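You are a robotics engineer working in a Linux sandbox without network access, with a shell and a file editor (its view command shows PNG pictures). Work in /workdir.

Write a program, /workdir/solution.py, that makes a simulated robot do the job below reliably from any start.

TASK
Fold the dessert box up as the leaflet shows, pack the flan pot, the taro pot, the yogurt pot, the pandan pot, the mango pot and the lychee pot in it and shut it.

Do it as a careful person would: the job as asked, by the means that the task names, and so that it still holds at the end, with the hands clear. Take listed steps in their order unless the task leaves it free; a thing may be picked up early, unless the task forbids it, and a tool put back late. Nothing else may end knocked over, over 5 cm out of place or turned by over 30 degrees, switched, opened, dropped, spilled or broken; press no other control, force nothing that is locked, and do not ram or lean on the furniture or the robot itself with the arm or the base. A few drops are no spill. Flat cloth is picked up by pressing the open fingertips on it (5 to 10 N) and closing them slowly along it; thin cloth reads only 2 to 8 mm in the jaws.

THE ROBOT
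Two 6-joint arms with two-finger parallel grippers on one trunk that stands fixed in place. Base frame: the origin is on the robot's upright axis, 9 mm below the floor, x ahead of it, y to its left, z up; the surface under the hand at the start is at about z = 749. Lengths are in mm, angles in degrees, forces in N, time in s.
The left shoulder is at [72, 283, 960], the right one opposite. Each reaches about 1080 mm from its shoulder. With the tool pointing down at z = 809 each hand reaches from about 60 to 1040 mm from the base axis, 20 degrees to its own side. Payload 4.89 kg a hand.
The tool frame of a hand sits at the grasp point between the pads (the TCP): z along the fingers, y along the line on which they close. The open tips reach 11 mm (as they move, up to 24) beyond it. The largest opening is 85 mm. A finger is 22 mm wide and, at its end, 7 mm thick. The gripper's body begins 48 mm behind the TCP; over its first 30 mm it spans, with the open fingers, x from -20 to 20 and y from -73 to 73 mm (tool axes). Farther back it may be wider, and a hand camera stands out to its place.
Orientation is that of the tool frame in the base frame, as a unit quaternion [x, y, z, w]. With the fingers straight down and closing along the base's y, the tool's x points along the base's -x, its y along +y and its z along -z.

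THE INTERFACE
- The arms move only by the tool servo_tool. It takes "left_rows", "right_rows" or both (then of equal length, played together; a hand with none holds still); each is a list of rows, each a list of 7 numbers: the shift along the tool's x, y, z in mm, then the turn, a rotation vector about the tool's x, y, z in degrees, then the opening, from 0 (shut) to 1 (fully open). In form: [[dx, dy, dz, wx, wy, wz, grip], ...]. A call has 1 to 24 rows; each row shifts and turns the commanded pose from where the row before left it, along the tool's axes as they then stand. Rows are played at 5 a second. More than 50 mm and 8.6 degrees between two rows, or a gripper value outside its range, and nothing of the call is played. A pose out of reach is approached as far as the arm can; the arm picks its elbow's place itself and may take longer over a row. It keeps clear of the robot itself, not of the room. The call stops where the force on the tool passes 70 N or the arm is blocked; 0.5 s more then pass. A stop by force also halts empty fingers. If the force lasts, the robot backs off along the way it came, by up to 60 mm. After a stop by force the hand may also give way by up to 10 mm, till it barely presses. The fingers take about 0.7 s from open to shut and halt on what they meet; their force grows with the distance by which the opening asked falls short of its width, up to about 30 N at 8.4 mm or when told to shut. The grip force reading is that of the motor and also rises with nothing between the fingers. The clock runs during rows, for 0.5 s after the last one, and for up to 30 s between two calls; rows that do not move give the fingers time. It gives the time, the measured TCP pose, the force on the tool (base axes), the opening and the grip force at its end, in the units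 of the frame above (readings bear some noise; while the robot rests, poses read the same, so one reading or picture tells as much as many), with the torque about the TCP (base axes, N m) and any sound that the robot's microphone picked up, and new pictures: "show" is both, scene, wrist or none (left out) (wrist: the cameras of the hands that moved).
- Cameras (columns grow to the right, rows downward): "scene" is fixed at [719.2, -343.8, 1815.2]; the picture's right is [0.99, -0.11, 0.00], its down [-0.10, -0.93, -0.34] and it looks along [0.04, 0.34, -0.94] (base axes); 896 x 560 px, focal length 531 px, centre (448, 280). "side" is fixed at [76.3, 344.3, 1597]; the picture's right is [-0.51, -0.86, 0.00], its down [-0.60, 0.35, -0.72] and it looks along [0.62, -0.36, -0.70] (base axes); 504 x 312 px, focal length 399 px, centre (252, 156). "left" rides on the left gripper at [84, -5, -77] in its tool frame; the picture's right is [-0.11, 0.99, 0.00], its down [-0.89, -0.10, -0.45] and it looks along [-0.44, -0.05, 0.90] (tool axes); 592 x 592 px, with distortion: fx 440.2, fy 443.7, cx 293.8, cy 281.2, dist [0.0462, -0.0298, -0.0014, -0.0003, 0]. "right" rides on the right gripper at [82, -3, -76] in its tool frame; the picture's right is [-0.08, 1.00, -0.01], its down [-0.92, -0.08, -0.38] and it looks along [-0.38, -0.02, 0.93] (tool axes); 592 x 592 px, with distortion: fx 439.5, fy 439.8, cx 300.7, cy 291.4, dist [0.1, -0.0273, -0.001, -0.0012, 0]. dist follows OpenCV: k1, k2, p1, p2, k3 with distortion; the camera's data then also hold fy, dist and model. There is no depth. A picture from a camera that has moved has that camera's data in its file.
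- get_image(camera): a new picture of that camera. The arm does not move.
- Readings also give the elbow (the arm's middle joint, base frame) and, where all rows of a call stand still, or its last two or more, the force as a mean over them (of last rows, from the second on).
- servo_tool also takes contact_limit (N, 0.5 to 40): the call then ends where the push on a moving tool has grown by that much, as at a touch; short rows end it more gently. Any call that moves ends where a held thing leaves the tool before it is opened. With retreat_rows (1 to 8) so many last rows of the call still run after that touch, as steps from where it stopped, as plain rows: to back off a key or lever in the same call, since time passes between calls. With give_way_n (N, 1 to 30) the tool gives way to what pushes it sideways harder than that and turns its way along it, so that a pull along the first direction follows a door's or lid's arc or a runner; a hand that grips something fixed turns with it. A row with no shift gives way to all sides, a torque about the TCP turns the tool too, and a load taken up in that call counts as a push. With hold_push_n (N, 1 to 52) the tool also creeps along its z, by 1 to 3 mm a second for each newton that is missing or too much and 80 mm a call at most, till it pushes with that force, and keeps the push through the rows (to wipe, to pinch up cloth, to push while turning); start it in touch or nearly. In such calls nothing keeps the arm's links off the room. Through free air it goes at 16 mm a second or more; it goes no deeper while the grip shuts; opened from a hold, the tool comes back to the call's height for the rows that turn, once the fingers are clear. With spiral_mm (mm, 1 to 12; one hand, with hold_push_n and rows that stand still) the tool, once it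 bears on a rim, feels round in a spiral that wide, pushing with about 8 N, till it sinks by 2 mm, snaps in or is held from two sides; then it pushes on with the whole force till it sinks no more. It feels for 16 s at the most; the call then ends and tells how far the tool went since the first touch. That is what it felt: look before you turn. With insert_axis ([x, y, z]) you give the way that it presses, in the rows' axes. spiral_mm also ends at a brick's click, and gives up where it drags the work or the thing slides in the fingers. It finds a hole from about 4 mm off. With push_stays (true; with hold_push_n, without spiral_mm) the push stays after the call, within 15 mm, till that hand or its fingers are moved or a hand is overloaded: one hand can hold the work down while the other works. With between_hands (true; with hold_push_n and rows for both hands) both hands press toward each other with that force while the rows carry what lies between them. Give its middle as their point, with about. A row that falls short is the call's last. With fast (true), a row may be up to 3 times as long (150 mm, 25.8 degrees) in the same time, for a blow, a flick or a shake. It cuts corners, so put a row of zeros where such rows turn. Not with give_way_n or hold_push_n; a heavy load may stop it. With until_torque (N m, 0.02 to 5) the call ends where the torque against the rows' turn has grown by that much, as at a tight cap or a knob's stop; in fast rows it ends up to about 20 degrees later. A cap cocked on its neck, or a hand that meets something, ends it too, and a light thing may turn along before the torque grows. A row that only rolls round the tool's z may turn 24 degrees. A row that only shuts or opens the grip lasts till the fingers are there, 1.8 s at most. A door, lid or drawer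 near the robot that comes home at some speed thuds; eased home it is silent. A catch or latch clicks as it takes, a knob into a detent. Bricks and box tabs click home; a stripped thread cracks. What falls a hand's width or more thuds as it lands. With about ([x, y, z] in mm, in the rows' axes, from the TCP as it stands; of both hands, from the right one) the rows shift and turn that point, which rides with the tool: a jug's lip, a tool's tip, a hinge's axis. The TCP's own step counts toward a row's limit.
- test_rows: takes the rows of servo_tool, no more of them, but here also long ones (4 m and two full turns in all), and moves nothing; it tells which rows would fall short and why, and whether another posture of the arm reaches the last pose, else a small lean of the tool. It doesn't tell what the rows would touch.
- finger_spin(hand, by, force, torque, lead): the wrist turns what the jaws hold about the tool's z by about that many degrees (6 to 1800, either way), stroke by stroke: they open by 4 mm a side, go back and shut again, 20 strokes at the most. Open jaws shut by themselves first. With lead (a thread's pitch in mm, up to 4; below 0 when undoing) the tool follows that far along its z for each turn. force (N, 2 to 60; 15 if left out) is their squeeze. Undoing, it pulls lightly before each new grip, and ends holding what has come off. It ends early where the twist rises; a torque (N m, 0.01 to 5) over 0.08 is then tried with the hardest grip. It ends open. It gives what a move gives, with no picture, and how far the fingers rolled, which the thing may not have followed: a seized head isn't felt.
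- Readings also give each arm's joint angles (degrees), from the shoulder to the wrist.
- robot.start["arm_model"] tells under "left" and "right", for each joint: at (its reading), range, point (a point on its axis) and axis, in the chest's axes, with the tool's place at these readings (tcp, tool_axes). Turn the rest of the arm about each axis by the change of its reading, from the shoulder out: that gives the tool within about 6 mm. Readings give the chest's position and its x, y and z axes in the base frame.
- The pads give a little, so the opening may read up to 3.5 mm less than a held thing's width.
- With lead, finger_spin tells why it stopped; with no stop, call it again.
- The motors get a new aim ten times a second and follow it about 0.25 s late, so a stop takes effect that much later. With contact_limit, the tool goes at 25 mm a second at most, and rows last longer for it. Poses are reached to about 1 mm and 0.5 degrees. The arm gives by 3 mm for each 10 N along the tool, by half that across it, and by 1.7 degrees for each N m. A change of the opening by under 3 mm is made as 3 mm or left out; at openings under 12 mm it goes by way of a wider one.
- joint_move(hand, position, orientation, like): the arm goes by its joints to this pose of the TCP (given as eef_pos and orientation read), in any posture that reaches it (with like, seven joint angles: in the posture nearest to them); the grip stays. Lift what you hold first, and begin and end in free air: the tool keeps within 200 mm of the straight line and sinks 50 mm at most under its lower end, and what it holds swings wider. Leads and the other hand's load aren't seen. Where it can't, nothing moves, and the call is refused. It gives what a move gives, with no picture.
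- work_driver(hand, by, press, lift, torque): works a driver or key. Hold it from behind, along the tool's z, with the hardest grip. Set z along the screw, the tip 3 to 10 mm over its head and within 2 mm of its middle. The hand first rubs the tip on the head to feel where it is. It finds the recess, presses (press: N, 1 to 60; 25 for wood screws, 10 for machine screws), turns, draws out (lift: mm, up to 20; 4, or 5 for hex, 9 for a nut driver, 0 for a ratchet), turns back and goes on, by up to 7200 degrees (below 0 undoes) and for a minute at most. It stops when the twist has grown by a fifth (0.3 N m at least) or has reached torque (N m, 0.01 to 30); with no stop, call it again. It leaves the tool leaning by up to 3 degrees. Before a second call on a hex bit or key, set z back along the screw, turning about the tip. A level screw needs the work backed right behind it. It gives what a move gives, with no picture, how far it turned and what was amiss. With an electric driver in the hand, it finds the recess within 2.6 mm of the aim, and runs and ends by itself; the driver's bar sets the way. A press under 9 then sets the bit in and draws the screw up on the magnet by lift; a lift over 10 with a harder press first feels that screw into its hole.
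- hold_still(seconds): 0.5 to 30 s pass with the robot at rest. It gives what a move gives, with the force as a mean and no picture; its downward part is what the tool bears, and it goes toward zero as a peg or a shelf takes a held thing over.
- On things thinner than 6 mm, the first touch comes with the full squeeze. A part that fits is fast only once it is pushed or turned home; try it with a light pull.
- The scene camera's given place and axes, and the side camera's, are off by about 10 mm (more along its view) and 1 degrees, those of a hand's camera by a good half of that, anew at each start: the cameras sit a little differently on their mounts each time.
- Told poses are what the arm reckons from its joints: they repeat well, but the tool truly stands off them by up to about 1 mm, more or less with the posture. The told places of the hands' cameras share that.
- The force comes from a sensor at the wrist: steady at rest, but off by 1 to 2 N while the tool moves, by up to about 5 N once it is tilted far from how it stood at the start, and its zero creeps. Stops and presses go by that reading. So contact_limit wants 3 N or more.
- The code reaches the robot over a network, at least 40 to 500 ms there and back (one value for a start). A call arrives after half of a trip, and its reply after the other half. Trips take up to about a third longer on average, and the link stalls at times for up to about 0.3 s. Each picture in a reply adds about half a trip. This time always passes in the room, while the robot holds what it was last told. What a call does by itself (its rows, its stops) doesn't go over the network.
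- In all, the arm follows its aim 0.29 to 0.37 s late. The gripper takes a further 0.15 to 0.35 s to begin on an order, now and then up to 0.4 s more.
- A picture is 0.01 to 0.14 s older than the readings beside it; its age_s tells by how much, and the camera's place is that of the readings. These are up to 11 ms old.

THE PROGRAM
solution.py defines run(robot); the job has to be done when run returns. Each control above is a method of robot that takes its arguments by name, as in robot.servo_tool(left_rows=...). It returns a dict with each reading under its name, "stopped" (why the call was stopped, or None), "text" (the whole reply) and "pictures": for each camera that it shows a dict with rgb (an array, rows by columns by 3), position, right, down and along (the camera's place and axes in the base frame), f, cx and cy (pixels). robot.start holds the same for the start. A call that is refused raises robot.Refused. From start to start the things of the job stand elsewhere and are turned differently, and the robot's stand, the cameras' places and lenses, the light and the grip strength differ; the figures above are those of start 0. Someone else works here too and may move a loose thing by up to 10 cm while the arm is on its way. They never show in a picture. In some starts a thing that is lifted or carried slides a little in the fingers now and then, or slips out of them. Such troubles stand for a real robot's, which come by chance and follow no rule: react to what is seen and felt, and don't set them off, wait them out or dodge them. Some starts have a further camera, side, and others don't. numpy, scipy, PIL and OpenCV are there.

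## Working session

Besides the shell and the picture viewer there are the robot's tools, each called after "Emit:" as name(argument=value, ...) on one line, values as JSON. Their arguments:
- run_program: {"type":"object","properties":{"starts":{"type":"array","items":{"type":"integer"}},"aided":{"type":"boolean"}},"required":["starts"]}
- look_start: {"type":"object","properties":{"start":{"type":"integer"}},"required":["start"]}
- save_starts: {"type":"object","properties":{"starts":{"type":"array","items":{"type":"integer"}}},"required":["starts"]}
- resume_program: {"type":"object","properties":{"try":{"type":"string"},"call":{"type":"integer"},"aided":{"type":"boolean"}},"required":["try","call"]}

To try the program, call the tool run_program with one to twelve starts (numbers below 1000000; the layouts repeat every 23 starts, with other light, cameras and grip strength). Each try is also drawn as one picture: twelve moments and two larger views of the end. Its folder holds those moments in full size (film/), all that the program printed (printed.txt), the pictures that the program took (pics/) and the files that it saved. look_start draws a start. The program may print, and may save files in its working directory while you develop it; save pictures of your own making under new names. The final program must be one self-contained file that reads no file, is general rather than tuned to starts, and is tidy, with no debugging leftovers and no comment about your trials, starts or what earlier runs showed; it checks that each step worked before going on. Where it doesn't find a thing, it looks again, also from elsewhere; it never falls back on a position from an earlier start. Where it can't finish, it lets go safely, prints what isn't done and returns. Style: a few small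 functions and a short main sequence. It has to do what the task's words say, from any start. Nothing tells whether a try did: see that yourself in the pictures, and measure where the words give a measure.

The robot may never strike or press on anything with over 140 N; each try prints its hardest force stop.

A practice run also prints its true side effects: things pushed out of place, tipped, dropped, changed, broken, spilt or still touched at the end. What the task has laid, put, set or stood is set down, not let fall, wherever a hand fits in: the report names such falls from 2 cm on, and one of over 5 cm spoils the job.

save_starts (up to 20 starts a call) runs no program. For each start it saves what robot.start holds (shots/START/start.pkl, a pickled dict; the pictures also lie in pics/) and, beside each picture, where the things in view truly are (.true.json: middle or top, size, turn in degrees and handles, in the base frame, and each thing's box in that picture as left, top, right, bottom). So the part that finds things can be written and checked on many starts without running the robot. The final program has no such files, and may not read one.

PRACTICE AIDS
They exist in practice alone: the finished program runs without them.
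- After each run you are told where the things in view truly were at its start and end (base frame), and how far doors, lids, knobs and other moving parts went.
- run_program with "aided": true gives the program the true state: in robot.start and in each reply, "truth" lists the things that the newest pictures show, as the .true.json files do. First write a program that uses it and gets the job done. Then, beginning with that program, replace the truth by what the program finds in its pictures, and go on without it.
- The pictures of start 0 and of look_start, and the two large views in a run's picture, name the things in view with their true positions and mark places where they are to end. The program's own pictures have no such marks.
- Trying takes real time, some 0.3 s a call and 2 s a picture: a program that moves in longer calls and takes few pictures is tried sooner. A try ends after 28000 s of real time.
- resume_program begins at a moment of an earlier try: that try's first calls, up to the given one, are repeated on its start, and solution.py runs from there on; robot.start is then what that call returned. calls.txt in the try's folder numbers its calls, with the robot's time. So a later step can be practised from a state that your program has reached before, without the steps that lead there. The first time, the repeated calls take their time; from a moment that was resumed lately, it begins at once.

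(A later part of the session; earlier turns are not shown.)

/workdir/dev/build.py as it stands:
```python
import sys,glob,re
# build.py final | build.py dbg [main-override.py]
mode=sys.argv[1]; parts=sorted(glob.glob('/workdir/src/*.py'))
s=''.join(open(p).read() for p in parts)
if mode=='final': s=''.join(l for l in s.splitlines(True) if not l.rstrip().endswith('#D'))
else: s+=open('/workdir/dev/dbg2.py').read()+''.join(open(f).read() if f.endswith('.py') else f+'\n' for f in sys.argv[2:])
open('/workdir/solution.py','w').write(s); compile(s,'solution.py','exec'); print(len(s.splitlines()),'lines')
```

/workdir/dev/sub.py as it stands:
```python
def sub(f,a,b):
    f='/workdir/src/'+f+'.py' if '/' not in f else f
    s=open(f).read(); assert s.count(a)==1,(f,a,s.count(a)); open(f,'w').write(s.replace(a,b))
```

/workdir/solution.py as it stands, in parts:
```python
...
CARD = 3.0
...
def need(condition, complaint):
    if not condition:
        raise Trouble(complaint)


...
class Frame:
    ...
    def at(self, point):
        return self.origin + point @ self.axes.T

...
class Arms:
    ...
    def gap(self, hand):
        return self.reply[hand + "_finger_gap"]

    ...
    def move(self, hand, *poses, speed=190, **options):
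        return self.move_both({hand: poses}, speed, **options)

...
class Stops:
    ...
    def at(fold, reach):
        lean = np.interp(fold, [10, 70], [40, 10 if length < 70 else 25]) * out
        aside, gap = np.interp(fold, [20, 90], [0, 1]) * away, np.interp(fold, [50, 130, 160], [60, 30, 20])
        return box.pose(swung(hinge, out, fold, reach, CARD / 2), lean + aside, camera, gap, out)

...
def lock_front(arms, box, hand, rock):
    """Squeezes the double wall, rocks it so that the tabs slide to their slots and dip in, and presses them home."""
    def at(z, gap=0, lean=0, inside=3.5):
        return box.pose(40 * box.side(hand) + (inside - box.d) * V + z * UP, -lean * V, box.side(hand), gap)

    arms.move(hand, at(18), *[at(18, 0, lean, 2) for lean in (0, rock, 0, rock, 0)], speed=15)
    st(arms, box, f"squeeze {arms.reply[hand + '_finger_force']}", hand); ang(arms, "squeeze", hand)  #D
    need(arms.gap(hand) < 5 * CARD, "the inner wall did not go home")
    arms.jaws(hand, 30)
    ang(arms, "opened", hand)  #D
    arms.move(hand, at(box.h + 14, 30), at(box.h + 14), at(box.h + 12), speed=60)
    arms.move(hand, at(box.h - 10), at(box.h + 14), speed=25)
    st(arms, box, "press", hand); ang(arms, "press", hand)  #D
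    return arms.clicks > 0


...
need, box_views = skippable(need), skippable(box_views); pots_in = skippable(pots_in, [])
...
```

```bash
cd /workdir && grep -B4 -A3 RETRY runs/064_start164/log.txt | cut -c1-220; python3 - <<'E'
exec(open('dev/sub.py').read())
sub('e_fold', '''    need(arms.gap(hand) < 5 * CARD, "the inner wall did not go home")
''', '''    flat = arms.gap(hand) < 5 * CARD
''')
sub('e_fold', '''    arms.move(hand, at(box.h - 10), at(box.h + 14), speed=25)
''', '''    if flat:
        arms.move(hand, at(box.h - 10), at(box.h + 14), speed=25)
''')
E
python3 dev/build.py final; awk 'length>120' solution.py; python3 -m pyflakes solution.py 2>&1 | head; grep -nE '\b(st|ang|note|keep|log|Spy)\(' solution.py | grep -v 'np.log'; rm -rf tmp/src_065; cp -r src tmp/src_065; cp solution.py tmp/solution_065.py
```

```text
#61 t123 took 4 l [814.3 228.9] 2.21 roll -94.11 lean 0.00 w 50.13 48.30 8.80
#63 t128 put [ 1.3 -0.4 -0.5] [ 0.6 -0.2  0.8] 48.30 None
#73 t152 took 3 r [1018.8 -623.3] 1.89 roll -181.88 lean 35.00 w 49.43 48.10 10.60
#75 t156 put [-1.1 -0.8  6.2] [ 0.  -1.1 -1.1] 47.70 stopped in row 6 (right hand): the force on the tool changed by as much as was asked; the commanded pose now lies on the row's line, as far along as the tool got
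#76 t157 RETRY put
#77 t158 put [ 0.1 -0.4  5.1] [-3.1 -1.5  9. ] 47.70 None
#86 t178 took 5 r [ 611.8 -479.9] 0.94 roll 43.80 lean 0.00 w 49.91 48.10 8.40
#88 t182 put [ 0.3  1.3 -0.6] [-0.3 -0.2  1.8] 48.10 None
1139 lines
python3.13: No module named pyflakes
```

Emit:
run_program(starts=[172,173,174,175,176,177,178,179,180,181,182,183])

```text
start 172: the program ran to its end; ended at 991 s after 377 calls; force stops 0; side effects: none; picture: runs/065_start172/film.png
truly, at the start (base frame, mm): dessert box middle [820.0, 108.0, 733.0], turned 159.0 degrees; flan pot middle [705.0, 389.0, 743.0], turned -157.0 degrees; dessert box inside top [819.0, 106.0, 735.0], turned 159.0 degrees; taro pot middle [631.0, 299.0, 743.0], turned -35.0 degrees; yogurt pot middle [1018.0, -241.0, 743.0], turned -7.0 degrees; pandan pot middle [1013.0, -443.0, 743.0], turned 46.0 degrees; mango pot middle [819.0, -362.0, 743.0], turned 61.0 degrees; lychee pot middle [855.0, 405.0, 743.0], turned -16.0 degrees; dessert box right front ear middle [740.0, 255.0, 733.0], turned to -0.0 degrees (shut 90.0, open 0.0); dessert box right side middle [701.0, 155.0, 733.0], turned to 0.0 degrees (shut 90.0, open 0.0); dessert box lid flap middle [706.0, -186.0, 733.0], turned to 0.0 degrees (shut 90.0, open 0.0); dessert box right back ear middle [662.0, 55.0, 733.0], turned to 0.0 degrees (shut 90.0, open 0.0); dessert box lid middle [742.0, -93.0, 733.0], turned to 0.0 degrees (shut 90.0, open 0.0); dessert box right lid wing middle [632.0, -54.0, 733.0], turned to 0.0 degrees (shut 90.0, open 0.0); dessert box left lid wing middle [849.0, -138.0, 733.0], turned to 0.0 degrees (shut 90.0, open 0.0); dessert box front wall middle [860.0, 211.0, 733.0], turned to -0.0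 degrees (shut 90.0, open 0.0)
truly, at the end (base frame, mm): dessert box middle [697.0, -26.0, 733.0], turned 93.0 degrees; flan pot middle [715.0, 30.0, 746.0], turned -157.0 degrees; dessert box inside top [695.0, -26.0, 735.0], turned 93.0 degrees; taro pot middle [717.0, -23.0, 746.0], turned 129.0 degrees; yogurt pot middle [720.0, -76.0, 746.0], turned -20.0 degrees; pandan pot middle [668.0, -77.0, 746.0], turned 25.0 degrees; mango pot middle [669.0, -25.0, 746.0], turned 60.0 degrees; lychee pot middle [664.0, 27.0, 746.0], turned -7.0 degrees
truly, parts that move: dessert box right front ear turns from 90 (shut) to 0 (open) degrees: -0 at the start, -75.2 to 172 on the way, 89.6 at the end; dessert box right side turns from 90 (shut) to 0 (open) degrees: 0 at the start, 0 to 160.1 on the way, 90.5 at the end; dessert box lid flap turns from 90 (shut) to 0 (open) degrees: 0 at the start, -1 to 106.6 on the way, 87.7 at the end; dessert box right back ear turns from 90 (shut) to 0 (open) degrees: 0 at the start, -75.1 to 172 on the way, 90.2 at the end; dessert box lid turns from 90 (shut) to 0 (open) degrees: 0 at the start, -0.7 to 92.2 on the way, 92.2 at the end; dessert box right lid wing turns from 90 (shut) to 0 (open) degrees: 0 at the start, 0 to 157.4 on the way, 91.9 at the end; dessert box left lid wing turns from 90 (shut) to 0 (open) degrees: 0 at the start, 0 to 160 on the way, 93.6 at the end; dessert box front wall turns from 90 (shut) to 0 (open) degrees: -0 at the start, -0.4 to 90.9 on the way, 89.5 at the end

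start 173: the program ran to its end; ended at 942 s after 400 calls; force stops 0; side effects: none; picture: runs/065_start173/film.png
truly, at the start (base frame, mm): dessert box middle [760.0, 3.0, 743.0], turned -151.0 degrees; flan pot middle [766.0, 347.0, 754.0], turned -74.0 degrees; dessert box inside top [760.0, 2.0, 744.0], turned -151.0 degrees; taro pot middle [904.0, -407.0, 754.0], turned -57.0 degrees; yogurt pot middle [703.0, -388.0, 754.0], turned 38.0 degrees; pandan pot middle [647.0, 279.0, 754.0], turned -15.0 degrees; mango pot middle [980.0, 210.0, 754.0], turned -3.0 degrees; lychee pot middle [1027.0, -334.0, 754.0], turned 140.0 degrees; dessert box right lid wing middle [753.0, -226.0, 743.0], turned to 0.0 degrees (shut 90.0, open 0.0); dessert box right back ear middle [696.0, -145.0, 743.0], turned to 0.0 degrees (shut 90.0, open 0.0); dessert box inner wall middle [684.0, 140.0, 743.0], turned to -0.0 degrees (shut 90.0, open 0.0); dessert box right side middle [648.0, -58.0, 743.0], turned to 0.0 degrees (shut 90.0, open 0.0); dessert box right front ear middle [599.0, 32.0, 743.0], turned to -0.0 degrees (shut 90.0, open 0.0); dessert box wall top middle [698.0, 116.0, 743.0], turned to -0.0 degrees (shut 90.0, open 0.0); dessert box lid middle [853.0, -168.0, 743.0], turned to 0.0 degrees (shut 90.0, open 0.0); dessert box front wall middle [711.0, 91.0, 743.0], turned to -0.0 degrees (shut 90.0, open 0.0)
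truly, at the end (base frame, mm): dessert box middle [690.0, -65.0, 743.0], turned 97.0 degrees; flan pot middle [652.0, -14.0, 757.0], turned -76.0 degrees; dessert box inside top [688.0, -65.0, 744.0], turned 97.0 degrees; taro pot middle [664.0, -123.0, 757.0], turned -88.0 degrees; yogurt pot middle [718.0, -118.0, 757.0], turned 27.0 degrees; pandan pot middle [711.0, -63.0, 757.0], turned -15.0 degrees; mango pot middle [706.0, -9.0, 757.0], turned -5.0 degrees; lychee pot middle [661.0, -70.0, 757.0], turned 136.0 degrees; dessert box left back ear middle [627.0, -147.0, 768.0], turned to 89.5 degrees (shut 90.0, open 0.0); dessert box left lid wing middle [697.0, -161.0, 775.0], turned to 93.2 degrees (shut 90.0, open 0.0); dessert box left side middle [702.0, -166.0, 768.0], turned to 90.5 degrees (shut 90.0, open 0.0)
truly, parts that move: dessert box right lid wing turns from 90 (shut) to 0 (open) degrees: 0 at the start, 0 to 158.7 on the way, 91.9 at the end; dessert box right back ear turns from 90 (shut) to 0 (open) degrees: 0 at the start, -78.2 to 172 on the way, 89.5 at the end; dessert box inner wall turns from 90 (shut) to 0 (open) degrees: -0 at the start, -0 to 108.1 on the way, 91.8 at the end; dessert box right side turns from 90 (shut) to 0 (open) degrees: 0 at the start, 0 to 160.7 on the way, 90.5 at the end; dessert box right front ear turns from 90 (shut) to 0 (open) degrees: -0 at the start, -78 to 172 on the way, 89.6 at the end; dessert box wall top turns from 90 (shut) to 0 (open) degrees: -0 at the start, -0 to 98.1 on the way, 87.4 at the end; dessert box lid turns from 90 (shut) to 0 (open) degrees: 0 at the start, -0.2 to 92.2 on the way, 92.2 at the end; dessert box front wall turns from 90 (shut) to 0 (open) degrees: -0 at the start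, -1.2 to 90.7 on the way, 89.4 at the end

start 174: the program ran to its end; ended at 1017 s after 384 calls; force stops 0; side effects: none; picture: runs/065_start174/film.png
truly, at the start (base frame, mm): dessert box middle [761.0, -253.0, 746.0], turned 144.0 degrees; flan pot middle [926.0, 147.0, 757.0], turned -33.0 degrees; dessert box inside top [759.0, -255.0, 748.0], turned 144.0 degrees; taro pot middle [666.0, 112.0, 757.0], turned -139.0 degrees; yogurt pot middle [868.0, -566.0, 757.0], turned 39.0 degrees; pandan pot middle [528.0, -619.0, 757.0], turned -15.0 degrees; mango pot middle [783.0, -665.0, 757.0], turned -50.0 degrees; lychee pot middle [820.0, 44.0, 757.0], turned -126.0 degrees; dessert box right lid wing middle [548.0, -352.0, 746.0], turned to 0.0 degrees (shut 90.0, open 0.0); dessert box lid middle [641.0, -416.0, 746.0], turned to 0.0 degrees (shut 90.0, open 0.0); dessert box lid flap middle [586.0, -492.0, 746.0], turned to -0.0 degrees (shut 90.0, open 0.0); dessert box right back ear middle [600.0, -263.0, 746.0], turned to 0.0 degrees (shut 90.0, open 0.0); dessert box back wall middle [699.0, -337.0, 746.0], turned to -0.0 degrees (shut 90.0, open 0.0); dessert box right front ear middle [722.0, -96.0, 746.0], turned to -0.0 degrees (shut 90.0, open 0.0); dessert box right side middle [660.0, -180.0, 746.0], turned to 0.0 degrees (shut 90.0, open 0.0); dessert box left lid wing middle [731.0, -485.0, 746.0], turned to 0.0 degrees (shut 90.0, open 0.0)
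truly, at the end (base frame, mm): dessert box middle [661.0, -149.0, 746.0], turned 80.0 degrees; flan pot middle [640.0, -86.0, 760.0], turned 0.0 degrees; dessert box inside top [660.0, -148.0, 748.0], turned 80.0 degrees; taro pot middle [697.0, -96.0, 760.0], turned -135.0 degrees; yogurt pot middle [672.0, -208.0, 760.0], turned 40.0 degrees; pandan pot middle [629.0, -143.0, 760.0], turned 159.0 degrees; mango pot middle [617.0, -201.0, 760.0], turned -52.0 degrees; lychee pot middle [684.0, -154.0, 760.0], turned -125.0 degrees; dessert box left side middle [644.0, -245.0, 772.0], turned to 90.6 degrees (shut 90.0, open 0.0); dessert box left lid wing middle [641.0, -239.0, 778.0], turned to 94.1 degrees (shut 90.0, open 0.0); dessert box left back ear middle [576.0, -204.0, 771.0], turned to 89.6 degrees (shut 90.0, open 0.0); dessert box left front ear middle [723.0, -229.0, 771.0], turned to 89.6 degrees (shut 90.0, open 0.0); dessert box lid middle [654.0, -147.0, 797.0], turned to 92.5 degrees (shut 90.0, open 0.0); dessert box back wall middle [584.0, -135.0, 772.0], turned to 87.5 degrees (shut 90.0, open 0.0); dessert box wall top middle [735.0, -162.0, 797.0], turned to 89.0 degrees (shut 90.0, open 0.0); dessert box lid flap middle [727.0, -160.0, 776.0], turned to 87.1 degrees (shut 90.0, open 0.0)
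truly, parts that move: dessert box right lid wing turns from 90 (shut) to 0 (open) degrees: 0 at the start, 0 to 161.3 on the way, 94.2 at the end; dessert box lid turns from 90 (shut) to 0 (open) degrees: 0 at the start, -0.5 to 92.5 on the way, 92.5 at the end; dessert box lid flap turns from 90 (shut) to 0 (open) degrees: -0 at the start, -0.8 to 106.8 on the way, 87.1 at the end; dessert box right back ear turns from 90 (shut) to 0 (open) degrees: 0 at the start, -77.1 to 172 on the way, 89.8 at the end; dessert box back wall turns from 90 (shut) to 0 (open) degrees: -0 at the start, -0.3 to 90.6 on the way, 87.5 at the end; dessert box right front ear turns from 90 (shut) to 0 (open) degrees: -0 at the start, -76.9 to 172 on the way, 89.6 at the end; dessert box right side turns from 90 (shut) to 0 (open) degrees: 0 at the start, 0 to 160.3 on the way, 90.9 at the end; dessert box left lid wing turns from 90 (shut) to 0 (open) degrees: 0 at the start, 0 to 161.1 on the way, 94.1 at the end

start 175: the program ran to its end; ended at 920 s after 382 calls; force stops 0; side effects: none; picture: runs/065_start175/film.png
truly, at the start (base frame, mm): dessert box middle [824.0, -179.0, 732.0], turned 140.0 degrees; flan pot middle [848.0, 38.0, 744.0], turned 116.0 degrees; dessert box inside top [823.0, -180.0, 734.0], turned 140.0 degrees; taro pot middle [723.0, 49.0, 744.0], turned -121.0 degrees; yogurt pot middle [857.0, -574.0, 744.0], turned -102.0 degrees; pandan pot middle [714.0, -612.0, 744.0], turned 4.0 degrees; mango pot middle [972.0, 4.0, 744.0], turned 39.0 degrees; lychee pot middle [685.0, -525.0, 744.0], turned 78.0 degrees; dessert box lid flap middle [638.0, -397.0, 732.0], turned to 0.0 degrees (shut 90.0, open 0.0); dessert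 box lid middle [697.0, -328.0, 732.0], turned to -0.0 degrees (shut 90.0, open 0.0); dessert box right lid wing middle [603.0, -253.0, 732.0], turned to 0.0 degrees (shut 90.0, open 0.0); dessert box left lid wing middle [786.0, -408.0, 732.0], turned to 0.0 degrees (shut 90.0, open 0.0); dessert box back wall middle [759.0, -255.0, 732.0], turned to -0.0 degrees (shut 90.0, open 0.0); dessert box right back ear middle [659.0, -170.0, 732.0], turned to 0.0 degrees (shut 90.0, open 0.0); dessert box left back ear middle [859.0, -340.0, 732.0], turned to 0.0 degrees (shut 90.0, open 0.0)
truly, at the end (base frame, mm): dessert box middle [728.0, -62.0, 732.0], turned 90.0 degrees; flan pot middle [749.0, -63.0, 747.0], turned 137.0 degrees; dessert box inside top [726.0, -62.0, 734.0], turned 90.0 degrees; taro pot middle [753.0, -5.0, 747.0], turned -125.0 degrees; yogurt pot middle [749.0, -120.0, 747.0], turned -102.0 degrees; pandan pot middle [694.0, -118.0, 747.0], turned 4.0 degrees; mango pot middle [697.0, -6.0, 747.0], turned 87.0 degrees; lychee pot middle [697.0, -62.0, 747.0], turned -68.0 degrees; dessert box left lid wing middle [724.0, -162.0, 766.0], turned to 92.1 degrees (shut 90.0, open 0.0); dessert box left side middle [728.0, -167.0, 759.0], turned to 90.6 degrees (shut 90.0, open 0.0); dessert box left back ear middle [657.0, -137.0, 759.0], turned to 89.5 degrees (shut 90.0, open 0.0)
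truly, parts that move: dessert box lid flap turns from 90 (shut) to 0 (open) degrees: 0 at the start, -0.6 to 108 on the way, 87.7 at the end; dessert box lid turns from 90 (shut) to 0 (open) degrees: -0 at the start, -0.3 to 91.9 on the way, 91.9 at the end; dessert box right lid wing turns from 90 (shut) to 0 (open) degrees: 0 at the start, 0 to 159.1 on the way, 92 at the end; dessert box left lid wing turns from 90 (shut) to 0 (open) degrees: 0 at the start, 0 to 159.2 on the way, 92.1 at the end; dessert box back wall turns from 90 (shut) to 0 (open) degrees: -0 at the start, -0 to 90.5 on the way, 87.6 at the end; dessert box right back ear turns from 90 (shut) to 0 (open) degrees: 0 at the start, -76.4 to 172 on the way, 89.5 at the end; dessert box left back ear turns from 90 (shut) to 0 (open) degrees: 0 at the start, -37.5 to 172 on the way, 89.5 at the end; dessert box left side turns from 90 (shut) to 0 (open) degrees: 0 at the start, 0 to 158.4 on the way, 90.6 at the end

start 176: the program ran to its end; ended at 985 s after 389 calls; force stops 0; side effects: none; picture: runs/065_start176/film.png
truly, at the start (base frame, mm): dessert box middle [829.0, -3.0, 738.0], turned 143.0 degrees; flan pot middle [775.0, 369.0, 748.0], turned 82.0 degrees; dessert box inside top [828.0, -4.0, 739.0], turned 143.0 degrees; taro pot middle [852.0, 356.0, 748.0], turned -80.0 degrees; yogurt pot middle [717.0, -452.0, 748.0], turned -135.0 degrees; pandan pot middle [649.0, 320.0, 748.0], turned -95.0 degrees; mango pot middle [911.0, -429.0, 748.0], turned -175.0 degrees; lychee pot middle [763.0, -323.0, 748.0], turned -116.0 degrees; dessert box lid flap middle [646.0, -241.0, 738.0], turned to 0.0 degrees (shut 90.0, open 0.0); dessert box left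 lid wing middle [795.0, -239.0, 738.0], turned to 0.0 degrees (shut 90.0, open 0.0); dessert box lid middle [704.0, -166.0, 738.0], turned to 0.0 degrees (shut 90.0, open 0.0); dessert box left back ear middle [867.0, -164.0, 738.0], turned to 0.0 degrees (shut 90.0, open 0.0); dessert box right lid wing middle [609.0, -97.0, 738.0], turned to 0.0 degrees (shut 90.0, open 0.0); dessert box back wall middle [765.0, -86.0, 738.0], turned to -0.0 degrees (shut 90.0, open 0.0); dessert box right back ear middle [663.0, -8.0, 738.0], turned to 0.0 degrees (shut 90.0, open 0.0); dessert box left side middle [930.0, -81.0, 738.0], turned to 0.0 degrees (shut 90.0, open 0.0)
truly, at the end (base frame, mm): dessert box middle [688.0, -48.0, 738.0], turned 88.0 degrees; flan pot middle [713.0, 5.0, 751.0], turned 89.0 degrees; dessert box inside top [686.0, -48.0, 739.0], turned 88.0 degrees; taro pot middle [660.0, 8.0, 751.0], turned -72.0 degrees; yogurt pot middle [706.0, -106.0, 751.0], turned -134.0 degrees; pandan pot middle [708.0, -49.0, 751.0], turned 68.0 degrees; mango pot middle [658.0, -48.0, 751.0], turned -176.0 degrees; lychee pot middle [655.0, -102.0, 751.0], turned -121.0 degrees; dessert box left side middle [685.0, -149.0, 764.0], turned to 91.1 degrees (shut 90.0, open 0.0); dessert box left lid wing middle [681.0, -144.0, 770.0], turned to 94.1 degrees (shut 90.0, open 0.0); dessert box left back ear middle [610.0, -118.0, 764.0], turned to 89.5 degrees (shut 90.0, open 0.0)
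truly, parts that move: dessert box lid flap turns from 90 (shut) to 0 (open) degrees: 0 at the start, -1 to 107.7 on the way, 86.8 at the end; dessert box left lid wing turns from 90 (shut) to 0 (open) degrees: 0 at the start, 0 to 162.1 on the way, 94.1 at the end; dessert box lid turns from 90 (shut) to 0 (open) degrees: 0 at the start, -0.5 to 93 on the way, 93 at the end; dessert box left back ear turns from 90 (shut) to 0 (open) degrees: 0 at the start, -42 to 172 on the way, 89.5 at the end; dessert box right lid wing turns from 90 (shut) to 0 (open) degrees: 0 at the start, 0 to 156.8 on the way, 91 at the end; dessert box back wall turns from 90 (shut) to 0 (open) degrees: -0 at the start, -0.2 to 90.6 on the way, 87.6 at the end; dessert box right back ear turns from 90 (shut) to 0 (open) degrees: 0 at the start, -76.8 to 172 on the way, 89.5 at the end; dessert box left side turns from 90 (shut) to 0 (open) degrees: 0 at the start, 0 to 160.3 on the way, 91.1 at the end

start 177: the program ran to its end; ended at 920 s after 382 calls; force stops 0; side effects: none; picture: runs/065_start177/film.png
truly, at the start (base frame, mm): dessert box middle [747.0, -94.0, 734.0], turned -161.0 degrees; flan pot middle [605.0, -421.0, 745.0], turned 167.0 degrees; dessert box inside top [748.0, -96.0, 735.0], turned -161.0 degrees; taro pot middle [889.0, 206.0, 745.0], turned 21.0 degrees; yogurt pot middle [735.0, -515.0, 745.0], turned -179.0 degrees; pandan pot middle [940.0, -430.0, 745.0], turned -54.0 degrees; mango pot middle [919.0, 67.0, 745.0], turned -117.0 degrees; lychee pot middle [776.0, 153.0, 745.0], turned -161.0 degrees; dessert box right back ear middle [672.0, -233.0, 734.0], turned to 0.0 degrees (shut 90.0, open 0.0); dessert box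 inner wall middle [693.0, 63.0, 734.0], turned to -0.0 degrees (shut 90.0, open 0.0); dessert box right front ear middle [603.0, -34.0, 734.0], turned to -0.0 degrees (shut 90.0, open 0.0); dessert box wall top middle [702.0, 35.0, 734.0], turned to -0.0 degrees (shut 90.0, open 0.0); dessert box right lid wing middle [717.0, -329.0, 734.0], turned to 0.0 degrees (shut 90.0, open 0.0); dessert box right side middle [637.0, -133.0, 734.0], turned to 0.0 degrees (shut 90.0, open 0.0); dessert box front wall middle [712.0, 7.0, 734.0], turned to -0.0 degrees (shut 90.0, open 0.0); dessert box back wall middle [783.0, -195.0, 734.0], turned to -0.0 degrees (shut 90.0, open 0.0)
truly, at the end (base frame, mm): dessert box middle [674.0, -92.0, 734.0], turned 80.0 degrees; flan pot middle [633.0, -137.0, 748.0], turned 167.0 degrees; taro pot middle [705.0, -47.0, 748.0], turned 19.0 degrees; yogurt pot middle [683.0, -147.0, 748.0], turned 179.0 degrees; pandan pot middle [644.0, -89.0, 748.0], turned -58.0 degrees; mango pot middle [693.0, -97.0, 748.0], turned -109.0 degrees; lychee pot middle [653.0, -37.0, 748.0], turned -159.0 degrees; dessert box left side middle [658.0, -181.0, 761.0], turned to 90.6 degrees (shut 90.0, open 0.0); dessert box left lid wing middle [655.0, -175.0, 767.0], turned to 92.8 degrees (shut 90.0, open 0.0); dessert box left back ear middle [587.0, -138.0, 760.0], turned to 89.5 degrees (shut 90.0, open 0.0); dessert box left front ear middle [739.0, -167.0, 760.0], turned to 89.6 degrees (shut 90.0, open 0.0)
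truly, parts that move: dessert box right back ear turns from 90 (shut) to 0 (open) degrees: 0 at the start, -77 to 172 on the way, 89.5 at the end; dessert box inner wall turns from 90 (shut) to 0 (open) degrees: -0 at the start, -0.1 to 100 on the way, 91.4 at the end; dessert box right front ear turns from 90 (shut) to 0 (open) degrees: -0 at the start, -77 to 172 on the way, 89.6 at the end; dessert box wall top turns from 90 (shut) to 0 (open) degrees: -0 at the start, -0 to 98.6 on the way, 87.8 at the end; dessert box right lid wing turns from 90 (shut) to 0 (open) degrees: 0 at the start, 0 to 158.4 on the way, 91.8 at the end; dessert box right side turns from 90 (shut) to 0 (open) degrees: 0 at the start, 0 to 160.5 on the way, 90.9 at the end; dessert box front wall turns from 90 (shut) to 0 (open) degrees: -0 at the start, -0.3 to 90.6 on the way, 89.5 at the end; dessert box back wall turns from 90 (shut) to 0 (open) degrees: -0 at the start, -0.1 to 90.5 on the way, 87.6 at the end

start 178: the program ran to its end; ended at 1005 s after 381 calls; force stops 0; side effects: none; picture: runs/065_start178/film.png
truly, at the start (base frame, mm): dessert box middle [790.0, 76.0, 747.0], turned 161.0 degrees; flan pot middle [1067.0, 394.0, 756.0], turned 13.0 degrees; dessert box inside top [789.0, 74.0, 748.0], turned 161.0 degrees; taro pot middle [721.0, -320.0, 756.0], turned -130.0 degrees; yogurt pot middle [922.0, 417.0, 756.0], turned 25.0 degrees; pandan pot middle [750.0, 382.0, 756.0], turned -35.0 degrees; mango pot middle [840.0, -314.0, 756.0], turned 169.0 degrees; lychee pot middle [997.0, -287.0, 756.0], turned -131.0 degrees; dessert box lid flap middle [696.0, -192.0, 747.0], turned to 0.0 degrees (shut 90.0, open 0.0); dessert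 box right lid wing middle [611.0, -71.0, 747.0], turned to 0.0 degrees (shut 90.0, open 0.0); dessert box lid middle [726.0, -107.0, 747.0], turned to -0.0 degrees (shut 90.0, open 0.0); dessert box right front ear middle [699.0, 213.0, 747.0], turned to -0.0 degrees (shut 90.0, open 0.0); dessert box inner wall middle [843.0, 228.0, 747.0], turned to -0.0 degrees (shut 90.0, open 0.0); dessert box left lid wing middle [838.0, -150.0, 747.0], turned to 0.0 degrees (shut 90.0, open 0.0); dessert box right back ear middle [634.0, 27.0, 747.0], turned to 0.0 degrees (shut 90.0, open 0.0); dessert box wall top middle [833.0, 199.0, 747.0], turned to -0.0 degrees (shut 90.0, open 0.0)
truly, at the end (base frame, mm): dessert box middle [728.0, 23.0, 747.0], turned 93.0 degrees; flan pot middle [751.0, 26.0, 759.0], turned -17.0 degrees; dessert box inside top [726.0, 23.0, 748.0], turned 93.0 degrees; taro pot middle [698.0, -38.0, 759.0], turned 134.0 degrees; yogurt pot middle [696.0, 75.0, 759.0], turned 54.0 degrees; pandan pot middle [750.0, 81.0, 759.0], turned -33.0 degrees; mango pot middle [751.0, -35.0, 759.0], turned 170.0 degrees; lychee pot middle [698.0, 19.0, 759.0], turned -137.0 degrees
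truly, parts that move: dessert box lid flap turns from 90 (shut) to 0 (open) degrees: 0 at the start, -0.8 to 110.4 on the way, 87.5 at the end; dessert box right lid wing turns from 90 (shut) to 0 (open) degrees: 0 at the start, 0 to 158.4 on the way, 92.2 at the end; dessert box lid turns from 90 (shut) to 0 (open) degrees: -0 at the start, -0.2 to 92.3 on the way, 92.3 at the end; dessert box right front ear turns from 90 (shut) to 0 (open) degrees: -0 at the start, -76.2 to 172 on the way, 89.6 at the end; dessert box inner wall turns from 90 (shut) to 0 (open) degrees: -0 at the start, -0 to 106.6 on the way, 90.3 at the end; dessert box left lid wing turns from 90 (shut) to 0 (open) degrees: 0 at the start, 0 to 157.6 on the way, 91.6 at the end; dessert box right back ear turns from 90 (shut) to 0 (open) degrees: 0 at the start, -75.8 to 172 on the way, 89.7 at the end; dessert box wall top turns from 90 (shut) to 0 (open) degrees: -0 at the start, -0 to 98.4 on the way, 89 at the end

start 179: the program ran to its end; ended at 889 s after 389 calls; force stops 0; side effects: none; picture: runs/065_start179/film.png
truly, at the start (base frame, mm): dessert box middle [782.0, 43.0, 740.0], turned -163.0 degrees; flan pot middle [664.0, -397.0, 750.0], turned 167.0 degrees; dessert box inside top [782.0, 41.0, 742.0], turned -163.0 degrees; taro pot middle [749.0, 408.0, 750.0], turned 13.0 degrees; yogurt pot middle [977.0, -420.0, 750.0], turned -146.0 degrees; pandan pot middle [918.0, 249.0, 750.0], turned 143.0 degrees; mango pot middle [702.0, -296.0, 750.0], turned -9.0 degrees; lychee pot middle [914.0, 380.0, 750.0], turned -174.0 degrees; dessert box right front ear middle [633.0, 105.0, 740.0], turned to -0.0 degrees (shut 90.0, open 0.0);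 dessert box inner wall middle [734.0, 196.0, 740.0], turned to -0.0 degrees (shut 90.0, open 0.0); dessert box right lid wing middle [736.0, -185.0, 740.0], turned to 0.0 degrees (shut 90.0, open 0.0); dessert box wall top middle [742.0, 169.0, 740.0], turned to -0.0 degrees (shut 90.0, open 0.0); dessert box right back ear middle [695.0, -92.0, 740.0], turned to 0.0 degrees (shut 90.0, open 0.0); dessert box right side middle [664.0, 6.0, 740.0], turned to 0.0 degrees (shut 90.0, open 0.0); dessert box front wall middle [751.0, 141.0, 740.0], turned to -0.0 degrees (shut 90.0, open 0.0); dessert box lid middle [842.0, -148.0, 740.0], turned to 0.0 degrees (shut 90.0, open 0.0)
truly, at the end (base frame, mm): dessert box middle [743.0, 39.0, 740.0], turned 86.0 degrees; flan pot middle [713.0, 40.0, 753.0], turned -28.0 degrees; dessert box inside top [741.0, 39.0, 742.0], turned 86.0 degrees; taro pot middle [766.0, 37.0, 753.0], turned 60.0 degrees; yogurt pot middle [760.0, -18.0, 753.0], turned -144.0 degrees; pandan pot middle [717.0, 95.0, 753.0], turned 150.0 degrees; mango pot middle [707.0, -13.0, 753.0], turned -9.0 degrees; lychee pot middle [769.0, 92.0, 753.0], turned -177.0 degrees
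truly, parts that move: dessert box right front ear turns from 90 (shut) to 0 (open) degrees: -0 at the start, -77.7 to 172 on the way, 89.6 at the end; dessert box inner wall turns from 90 (shut) to 0 (open) degrees: -0 at the start, -0 to 106.7 on the way, 90.7 at the end; dessert box right lid wing turns from 90 (shut) to 0 (open) degrees: 0 at the start, 0 to 161.9 on the way, 93.7 at the end; dessert box wall top turns from 90 (shut) to 0 (open) degrees: -0 at the start, -0 to 98.4 on the way, 88.5 at the end; dessert box right back ear turns from 90 (shut) to 0 (open) degrees: 0 at the start, -77.6 to 172 on the way, 89.5 at the end; dessert box right side turns from 90 (shut) to 0 (open) degrees: 0 at the start, 0 to 160.6 on the way, 90.4 at the end; dessert box front wall turns from 90 (shut) to 0 (open) degrees: -0 at the start, -0.4 to 90.7 on the way, 89.4 at the end; dessert box lid turns from 90 (shut) to 0 (open) degrees: 0 at the start, -0.5 to 92.4 on the way, 92.4 at the end

start 180: the program ran to its end; ended at 1068 s after 408 calls; force stops 0; side effects: none; picture: runs/065_start180/film.png
truly, at the start (base frame, mm): dessert box middle [782.0, 355.0, 743.0], turned 141.0 degrees; flan pot middle [669.0, -38.0, 754.0], turned -72.0 degrees; dessert box inside top [781.0, 354.0, 744.0], turned 141.0 degrees; taro pot middle [890.0, -47.0, 754.0], turned 21.0 degrees; yogurt pot middle [729.0, 632.0, 754.0], turned -55.0 degrees; pandan pot middle [836.0, 660.0, 754.0], turned 135.0 degrees; mango pot middle [1046.0, 450.0, 754.0], turned -168.0 degrees; lychee pot middle [728.0, -89.0, 754.0], turned 76.0 degrees; dessert box right back ear middle [621.0, 352.0, 743.0], turned to 0.0 degrees (shut 90.0, open 0.0); dessert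 box right side middle [687.0, 434.0, 743.0], turned to 0.0 degrees (shut 90.0, open 0.0); dessert box right lid wing middle [560.0, 261.0, 743.0], turned to 0.0 degrees (shut 90.0, open 0.0); dessert box lid flap middle [586.0, 117.0, 743.0], turned to 0.0 degrees (shut 90.0, open 0.0); dessert box right front ear middle [754.0, 514.0, 743.0], turned to -0.0 degrees (shut 90.0, open 0.0); dessert box left lid wing middle [732.0, 119.0, 743.0], turned to 0.0 degrees (shut 90.0, open 0.0); dessert box lid middle [649.0, 193.0, 743.0], turned to -0.0 degrees (shut 90.0, open 0.0); dessert box back wall middle [714.0, 272.0, 743.0], turned to -0.0 degrees (shut 90.0, open 0.0)
truly, at the end (base frame, mm): dessert box middle [700.0, 109.0, 743.0], turned 83.0 degrees; flan pot middle [670.0, 112.0, 757.0], turned -47.0 degrees; dessert box inside top [698.0, 109.0, 744.0], turned 83.0 degrees; taro pot middle [716.0, 51.0, 757.0], turned 15.0 degrees; yogurt pot middle [733.0, 161.0, 757.0], turned -26.0 degrees; pandan pot middle [724.0, 107.0, 757.0], turned -149.0 degrees; mango pot middle [679.0, 168.0, 757.0], turned -157.0 degrees; lychee pot middle [662.0, 59.0, 757.0], turned 63.0 degrees; dessert box right back ear middle [633.0, 182.0, 771.0], turned to 89.5 degrees (shut 90.0, open 0.0); dessert box right lid wing middle [708.0, 197.0, 778.0], turned to 92.6 degrees (shut 90.0, open 0.0); dessert box right side middle [712.0, 202.0, 771.0], turned to 90.5 degrees (shut 90.0, open 0.0); dessert box back wall middle [620.0, 119.0, 771.0], turned to 87.7 degrees (shut 90.0, open 0.0); dessert box lid middle [693.0, 109.0, 800.0], turned to 91.9 degrees (shut 90.0, open 0.0)
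truly, parts that move: dessert box right back ear turns from 90 (shut) to 0 (open) degrees: 0 at the start, -76.2 to 172 on the way, 89.5 at the end; dessert box right side turns from 90 (shut) to 0 (open) degrees: 0 at the start, 0 to 160.4 on the way, 90.5 at the end; dessert box right lid wing turns from 90 (shut) to 0 (open) degrees: 0 at the start, 0 to 159 on the way, 92.6 at the end; dessert box lid flap turns from 90 (shut) to 0 (open) degrees: 0 at the start, -1 to 106.3 on the way, 87.9 at the end; dessert box right front ear turns from 90 (shut) to 0 (open) degrees: -0 at the start, -76.3 to 172 on the way, 89.6 at the end; dessert box left lid wing turns from 90 (shut) to 0 (open) degrees: 0 at the start, 0 to 159 on the way, 92.6 at the end; dessert box lid turns from 90 (shut) to 0 (open) degrees: -0 at the start, -0.6 to 91.9 on the way, 91.9 at the end; dessert box back wall turns from 90 (shut) to 0 (open) degrees: -0 at the start, -0.4 to 90.5 on the way, 87.7 at the end

start 181: the program ran to its end; ended at 995 s after 361 calls; force stops 0; side effects: none; picture: runs/065_start181/film.png
truly, at the start (base frame, mm): dessert box middle [790.0, 172.0, 749.0], turned -165.0 degrees; flan pot middle [752.0, 487.0, 760.0], turned -136.0 degrees; dessert box inside top [790.0, 170.0, 750.0], turned -165.0 degrees; taro pot middle [940.0, -260.0, 760.0], turned -91.0 degrees; yogurt pot middle [885.0, 589.0, 760.0], turned 122.0 degrees; pandan pot middle [836.0, -203.0, 760.0], turned 31.0 degrees; mango pot middle [681.0, 445.0, 760.0], turned -66.0 degrees; lychee pot middle [820.0, -285.0, 760.0], turned 161.0 degrees; dessert box right front ear middle [643.0, 235.0, 749.0], turned to -0.0 degrees (shut 90.0, open 0.0); dessert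 box right lid wing middle [728.0, -49.0, 749.0], turned to 0.0 degrees (shut 90.0, open 0.0); dessert box right side middle [668.0, 140.0, 749.0], turned to 0.0 degrees (shut 90.0, open 0.0); dessert box inner wall middle [749.0, 330.0, 749.0], turned to -0.0 degrees (shut 90.0, open 0.0); dessert box wall top middle [757.0, 299.0, 749.0], turned to -0.0 degrees (shut 90.0, open 0.0); dessert box front wall middle [765.0, 269.0, 749.0], turned to -0.0 degrees (shut 90.0, open 0.0); dessert box right back ear middle [692.0, 46.0, 749.0], turned to 0.0 degrees (shut 90.0, open 0.0); dessert box lid flap middle [861.0, -105.0, 749.0], turned to -0.0 degrees (shut 90.0, open 0.0)
truly, at the end (base frame, mm): dessert box middle [727.0, 72.0, 749.0], turned 97.0 degrees; flan pot middle [744.0, 128.0, 763.0], turned -135.0 degrees; dessert box inside top [726.0, 72.0, 750.0], turned 97.0 degrees; taro pot middle [702.0, 13.0, 763.0], turned -121.0 degrees; yogurt pot middle [692.0, 122.0, 763.0], turned 152.0 degrees; pandan pot middle [697.0, 68.0, 763.0], turned -27.0 degrees; mango pot middle [749.0, 74.0, 763.0], turned -67.0 degrees; lychee pot middle [756.0, 19.0, 763.0], turned 162.0 degrees; dessert box right side middle [716.0, 168.0, 777.0], turned to 90.4 degrees (shut 90.0, open 0.0); dessert box right lid wing middle [713.0, 162.0, 785.0], turned to 93.3 degrees (shut 90.0, open 0.0); dessert box right back ear middle [652.0, 131.0, 777.0], turned to 90.4 degrees (shut 90.0, open 0.0)
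truly, parts that move: dessert box right front ear turns from 90 (shut) to 0 (open) degrees: -0 at the start, -76.6 to 172 on the way, 89.6 at the end; dessert box right lid wing turns from 90 (shut) to 0 (open) degrees: 0 at the start, 0 to 158.9 on the way, 93.3 at the end; dessert box right side turns from 90 (shut) to 0 (open) degrees: 0 at the start, 0 to 160.4 on the way, 90.4 at the end; dessert box inner wall turns from 90 (shut) to 0 (open) degrees: -0 at the start, -0 to 102.5 on the way, 89.2 at the end; dessert box wall top turns from 90 (shut) to 0 (open) degrees: -0 at the start, -0 to 97.8 on the way, 90.1 at the end; dessert box front wall turns from 90 (shut) to 0 (open) degrees: -0 at the start, -0.1 to 91.3 on the way, 89.5 at the end; dessert box right back ear turns from 90 (shut) to 0 (open) degrees: 0 at the start, -76.2 to 172 on the way, 90.4 at the end; dessert box lid flap turns from 90 (shut) to 0 (open) degrees: -0 at the start, -1.1 to 110.9 on the way, 88.7 at the end

start 182: the program ran to its end; ended at 939 s after 378 calls; force stops 0; side effects: none; picture: runs/065_start182/film.png
truly, at the start (base frame, mm): dessert box middle [777.0, -45.0, 748.0], turned -26.0 degrees; flan pot middle [927.0, 326.0, 759.0], turned 126.0 degrees; dessert box inside top [778.0, -43.0, 750.0], turned -26.0 degrees; taro pot middle [790.0, -419.0, 759.0], turned 25.0 degrees; yogurt pot middle [818.0, 340.0, 759.0], turned 95.0 degrees; pandan pot middle [777.0, 454.0, 759.0], turned -136.0 degrees; mango pot middle [885.0, -342.0, 759.0], turned 175.0 degrees; lychee pot middle [610.0, -355.0, 759.0], turned 54.0 degrees; dessert box inner wall middle [708.0, -188.0, 748.0], turned to -0.0 degrees (shut 90.0, open 0.0);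 dessert box wall top middle [721.0, -162.0, 748.0], turned to -0.0 degrees (shut 90.0, open 0.0); dessert box front wall middle [734.0, -135.0, 748.0], turned to -0.0 degrees (shut 90.0, open 0.0); dessert box right front ear middle [845.0, -189.0, 748.0], turned to -0.0 degrees (shut 90.0, open 0.0); dessert box left front ear middle [622.0, -82.0, 748.0], turned to -0.0 degrees (shut 90.0, open 0.0); dessert box right side middle [889.0, -98.0, 748.0], turned to 0.0 degrees (shut 90.0, open 0.0); dessert box left side middle [665.0, 9.0, 748.0], turned to 0.0 degrees (shut 90.0, open 0.0)
truly, at the end (base frame, mm): dessert box middle [677.0, 20.0, 748.0], turned 85.0 degrees; flan pot middle [651.0, 79.0, 762.0], turned 147.0 degrees; dessert box inside top [675.0, 20.0, 750.0], turned 85.0 degrees; taro pot middle [638.0, -36.0, 762.0], turned 24.0 degrees; yogurt pot middle [704.0, 73.0, 762.0], turned 60.0 degrees; pandan pot middle [698.0, 17.0, 762.0], turned -134.0 degrees; mango pot middle [692.0, -40.0, 762.0], turned 175.0 degrees; lychee pot middle [644.0, 22.0, 762.0], turned 54.0 degrees
truly, parts that move: dessert box inner wall turns from 90 (shut) to 0 (open) degrees: -0 at the start, -0.3 to 105.1 on the way, 91.2 at the end; dessert box wall top turns from 90 (shut) to 0 (open) degrees: -0 at the start, -0 to 98.2 on the way, 88 at the end; dessert box front wall turns from 90 (shut) to 0 (open) degrees: -0 at the start, -0.6 to 90.6 on the way, 89.5 at the end; dessert box right front ear turns from 90 (shut) to 0 (open) degrees: -0 at the start, -76.1 to 172 on the way, 89.6 at the end; dessert box left front ear turns from 90 (shut) to 0 (open) degrees: -0 at the start, -76.4 to 172 on the way, 89.6 at the end; dessert box right side turns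 from 90 (shut) to 0 (open) degrees: 0 at the start, 0 to 160.1 on the way, 90.6 at the end; dessert box left side turns from 90 (shut) to 0 (open) degrees: 0 at the start, 0 to 160.2 on the way, 90.5 at the end; dessert box lid flap turns from 90 (shut) to 0 (open) degrees: 0 at the start, -0.9 to 105.7 on the way, 87 at the end

start 183: the program ran to its end; ended at 994 s after 373 calls; force stops 0; side effects: none; picture: runs/065_start183/film.png
truly, at the start (base frame, mm): dessert box middle [775.0, -52.0, 734.0], turned 20.0 degrees; flan pot middle [716.0, 369.0, 744.0], turned -157.0 degrees; dessert box inside top [775.0, -50.0, 736.0], turned 20.0 degrees; taro pot middle [978.0, -373.0, 744.0], turned -42.0 degrees; yogurt pot middle [961.0, 237.0, 744.0], turned -3.0 degrees; pandan pot middle [909.0, 387.0, 744.0], turned 176.0 degrees; mango pot middle [778.0, -434.0, 744.0], turned -55.0 degrees; lychee pot middle [648.0, -214.0, 744.0], turned -132.0 degrees; dessert box lid flap middle [677.0, 215.0, 734.0], turned to 0.0 degrees (shut 90.0, open 0.0); dessert box lid middle [708.0, 131.0, 734.0], turned to -0.0 degrees (shut 90.0, open 0.0); dessert box left front ear middle [692.0, -188.0, 734.0], turned to -0.0 degrees (shut 90.0, open 0.0); dessert box right lid wing middle [814.0, 173.0, 734.0], turned to 0.0 degrees (shut 90.0, open 0.0); dessert box left lid wing middle [601.0, 95.0, 734.0], turned to 0.0 degrees (shut 90.0, open 0.0); dessert box left side middle [658.0, -95.0, 734.0], turned to 0.0 degrees (shut 90.0, open 0.0); dessert box back wall middle [741.0, 42.0, 734.0], turned to -0.0 degrees (shut 90.0, open 0.0); dessert box left back ear middle [625.0, -2.0, 734.0], turned to 0.0 degrees (shut 90.0, open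 0.0)
truly, at the end (base frame, mm): dessert box middle [690.0, -2.0, 734.0], turned 88.0 degrees; flan pot middle [715.0, -3.0, 748.0], turned -159.0 degrees; dessert box inside top [688.0, -2.0, 736.0], turned 88.0 degrees; taro pot middle [655.0, -60.0, 748.0], turned -71.0 degrees; yogurt pot middle [713.0, 55.0, 748.0], turned -3.0 degrees; pandan pot middle [660.0, 56.0, 748.0], turned -144.0 degrees; mango pot middle [711.0, -63.0, 748.0], turned -56.0 degrees; lychee pot middle [658.0, -2.0, 748.0], turned -108.0 degrees
truly, parts that move: dessert box lid flap turns from 90 (shut) to 0 (open) degrees: 0 at the start, -0.6 to 106 on the way, 86.6 at the end; dessert box lid turns from 90 (shut) to 0 (open) degrees: -0 at the start, -0.2 to 93.2 on the way, 93.2 at the end; dessert box left front ear turns from 90 (shut) to 0 (open) degrees: -0 at the start, -72.9 to 172 on the way, 89.6 at the end; dessert box right lid wing turns from 90 (shut) to 0 (open) degrees: 0 at the start, 0 to 158.5 on the way, 92.2 at the end; dessert box left lid wing turns from 90 (shut) to 0 (open) degrees: 0 at the start, 0 to 157.1 on the way, 91.7 at the end; dessert box left side turns from 90 (shut) to 0 (open) degrees: 0 at the start, 0 to 159.1 on the way, 90.7 at the end; dessert box back wall turns from 90 (shut) to 0 (open) degrees: -0 at the start, -0.5 to 90.5 on the way, 87.7 at the end; dessert box left back ear turns from 90 (shut) to 0 (open) degrees: 0 at the start, -72.5 to 172 on the way, 89.5 at the end
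```

```bash
cd /workdir; for d in runs/065_*; do echo "$d: $(cat $d/printed.txt | tr '\n' ' ' | cut -c1-200)"; done; ls runs/065_start178 runs/065_start178/film; head -5 runs/065_start178/calls.txt
```

```text
runs/065_start172: 
runs/065_start173: 
runs/065_start174: 
runs/065_start175: 
runs/065_start176: 
runs/065_start177: 
runs/065_start178: 
runs/065_start179: 
runs/065_start180: 
runs/065_start181: 
runs/065_start182: 
runs/065_start183: 
runs/065_start178:
calls.txt
film
film.png
pics
printed.txt
solution.py

runs/065_start178/film:
00_0s.png
01_35s.png
02_74s.png
03_113s.png
04_163s.png
05_237s.png
06_335s.png
07_465s.png
08_642s.png
09_752s.png
10_882s.png
11_1005s.png
1 4.1 s servo_tool
2 4.5 s get_image
3 5.1 s get_image
4 7.6 s servo_tool
5 7.9 s get_image
```

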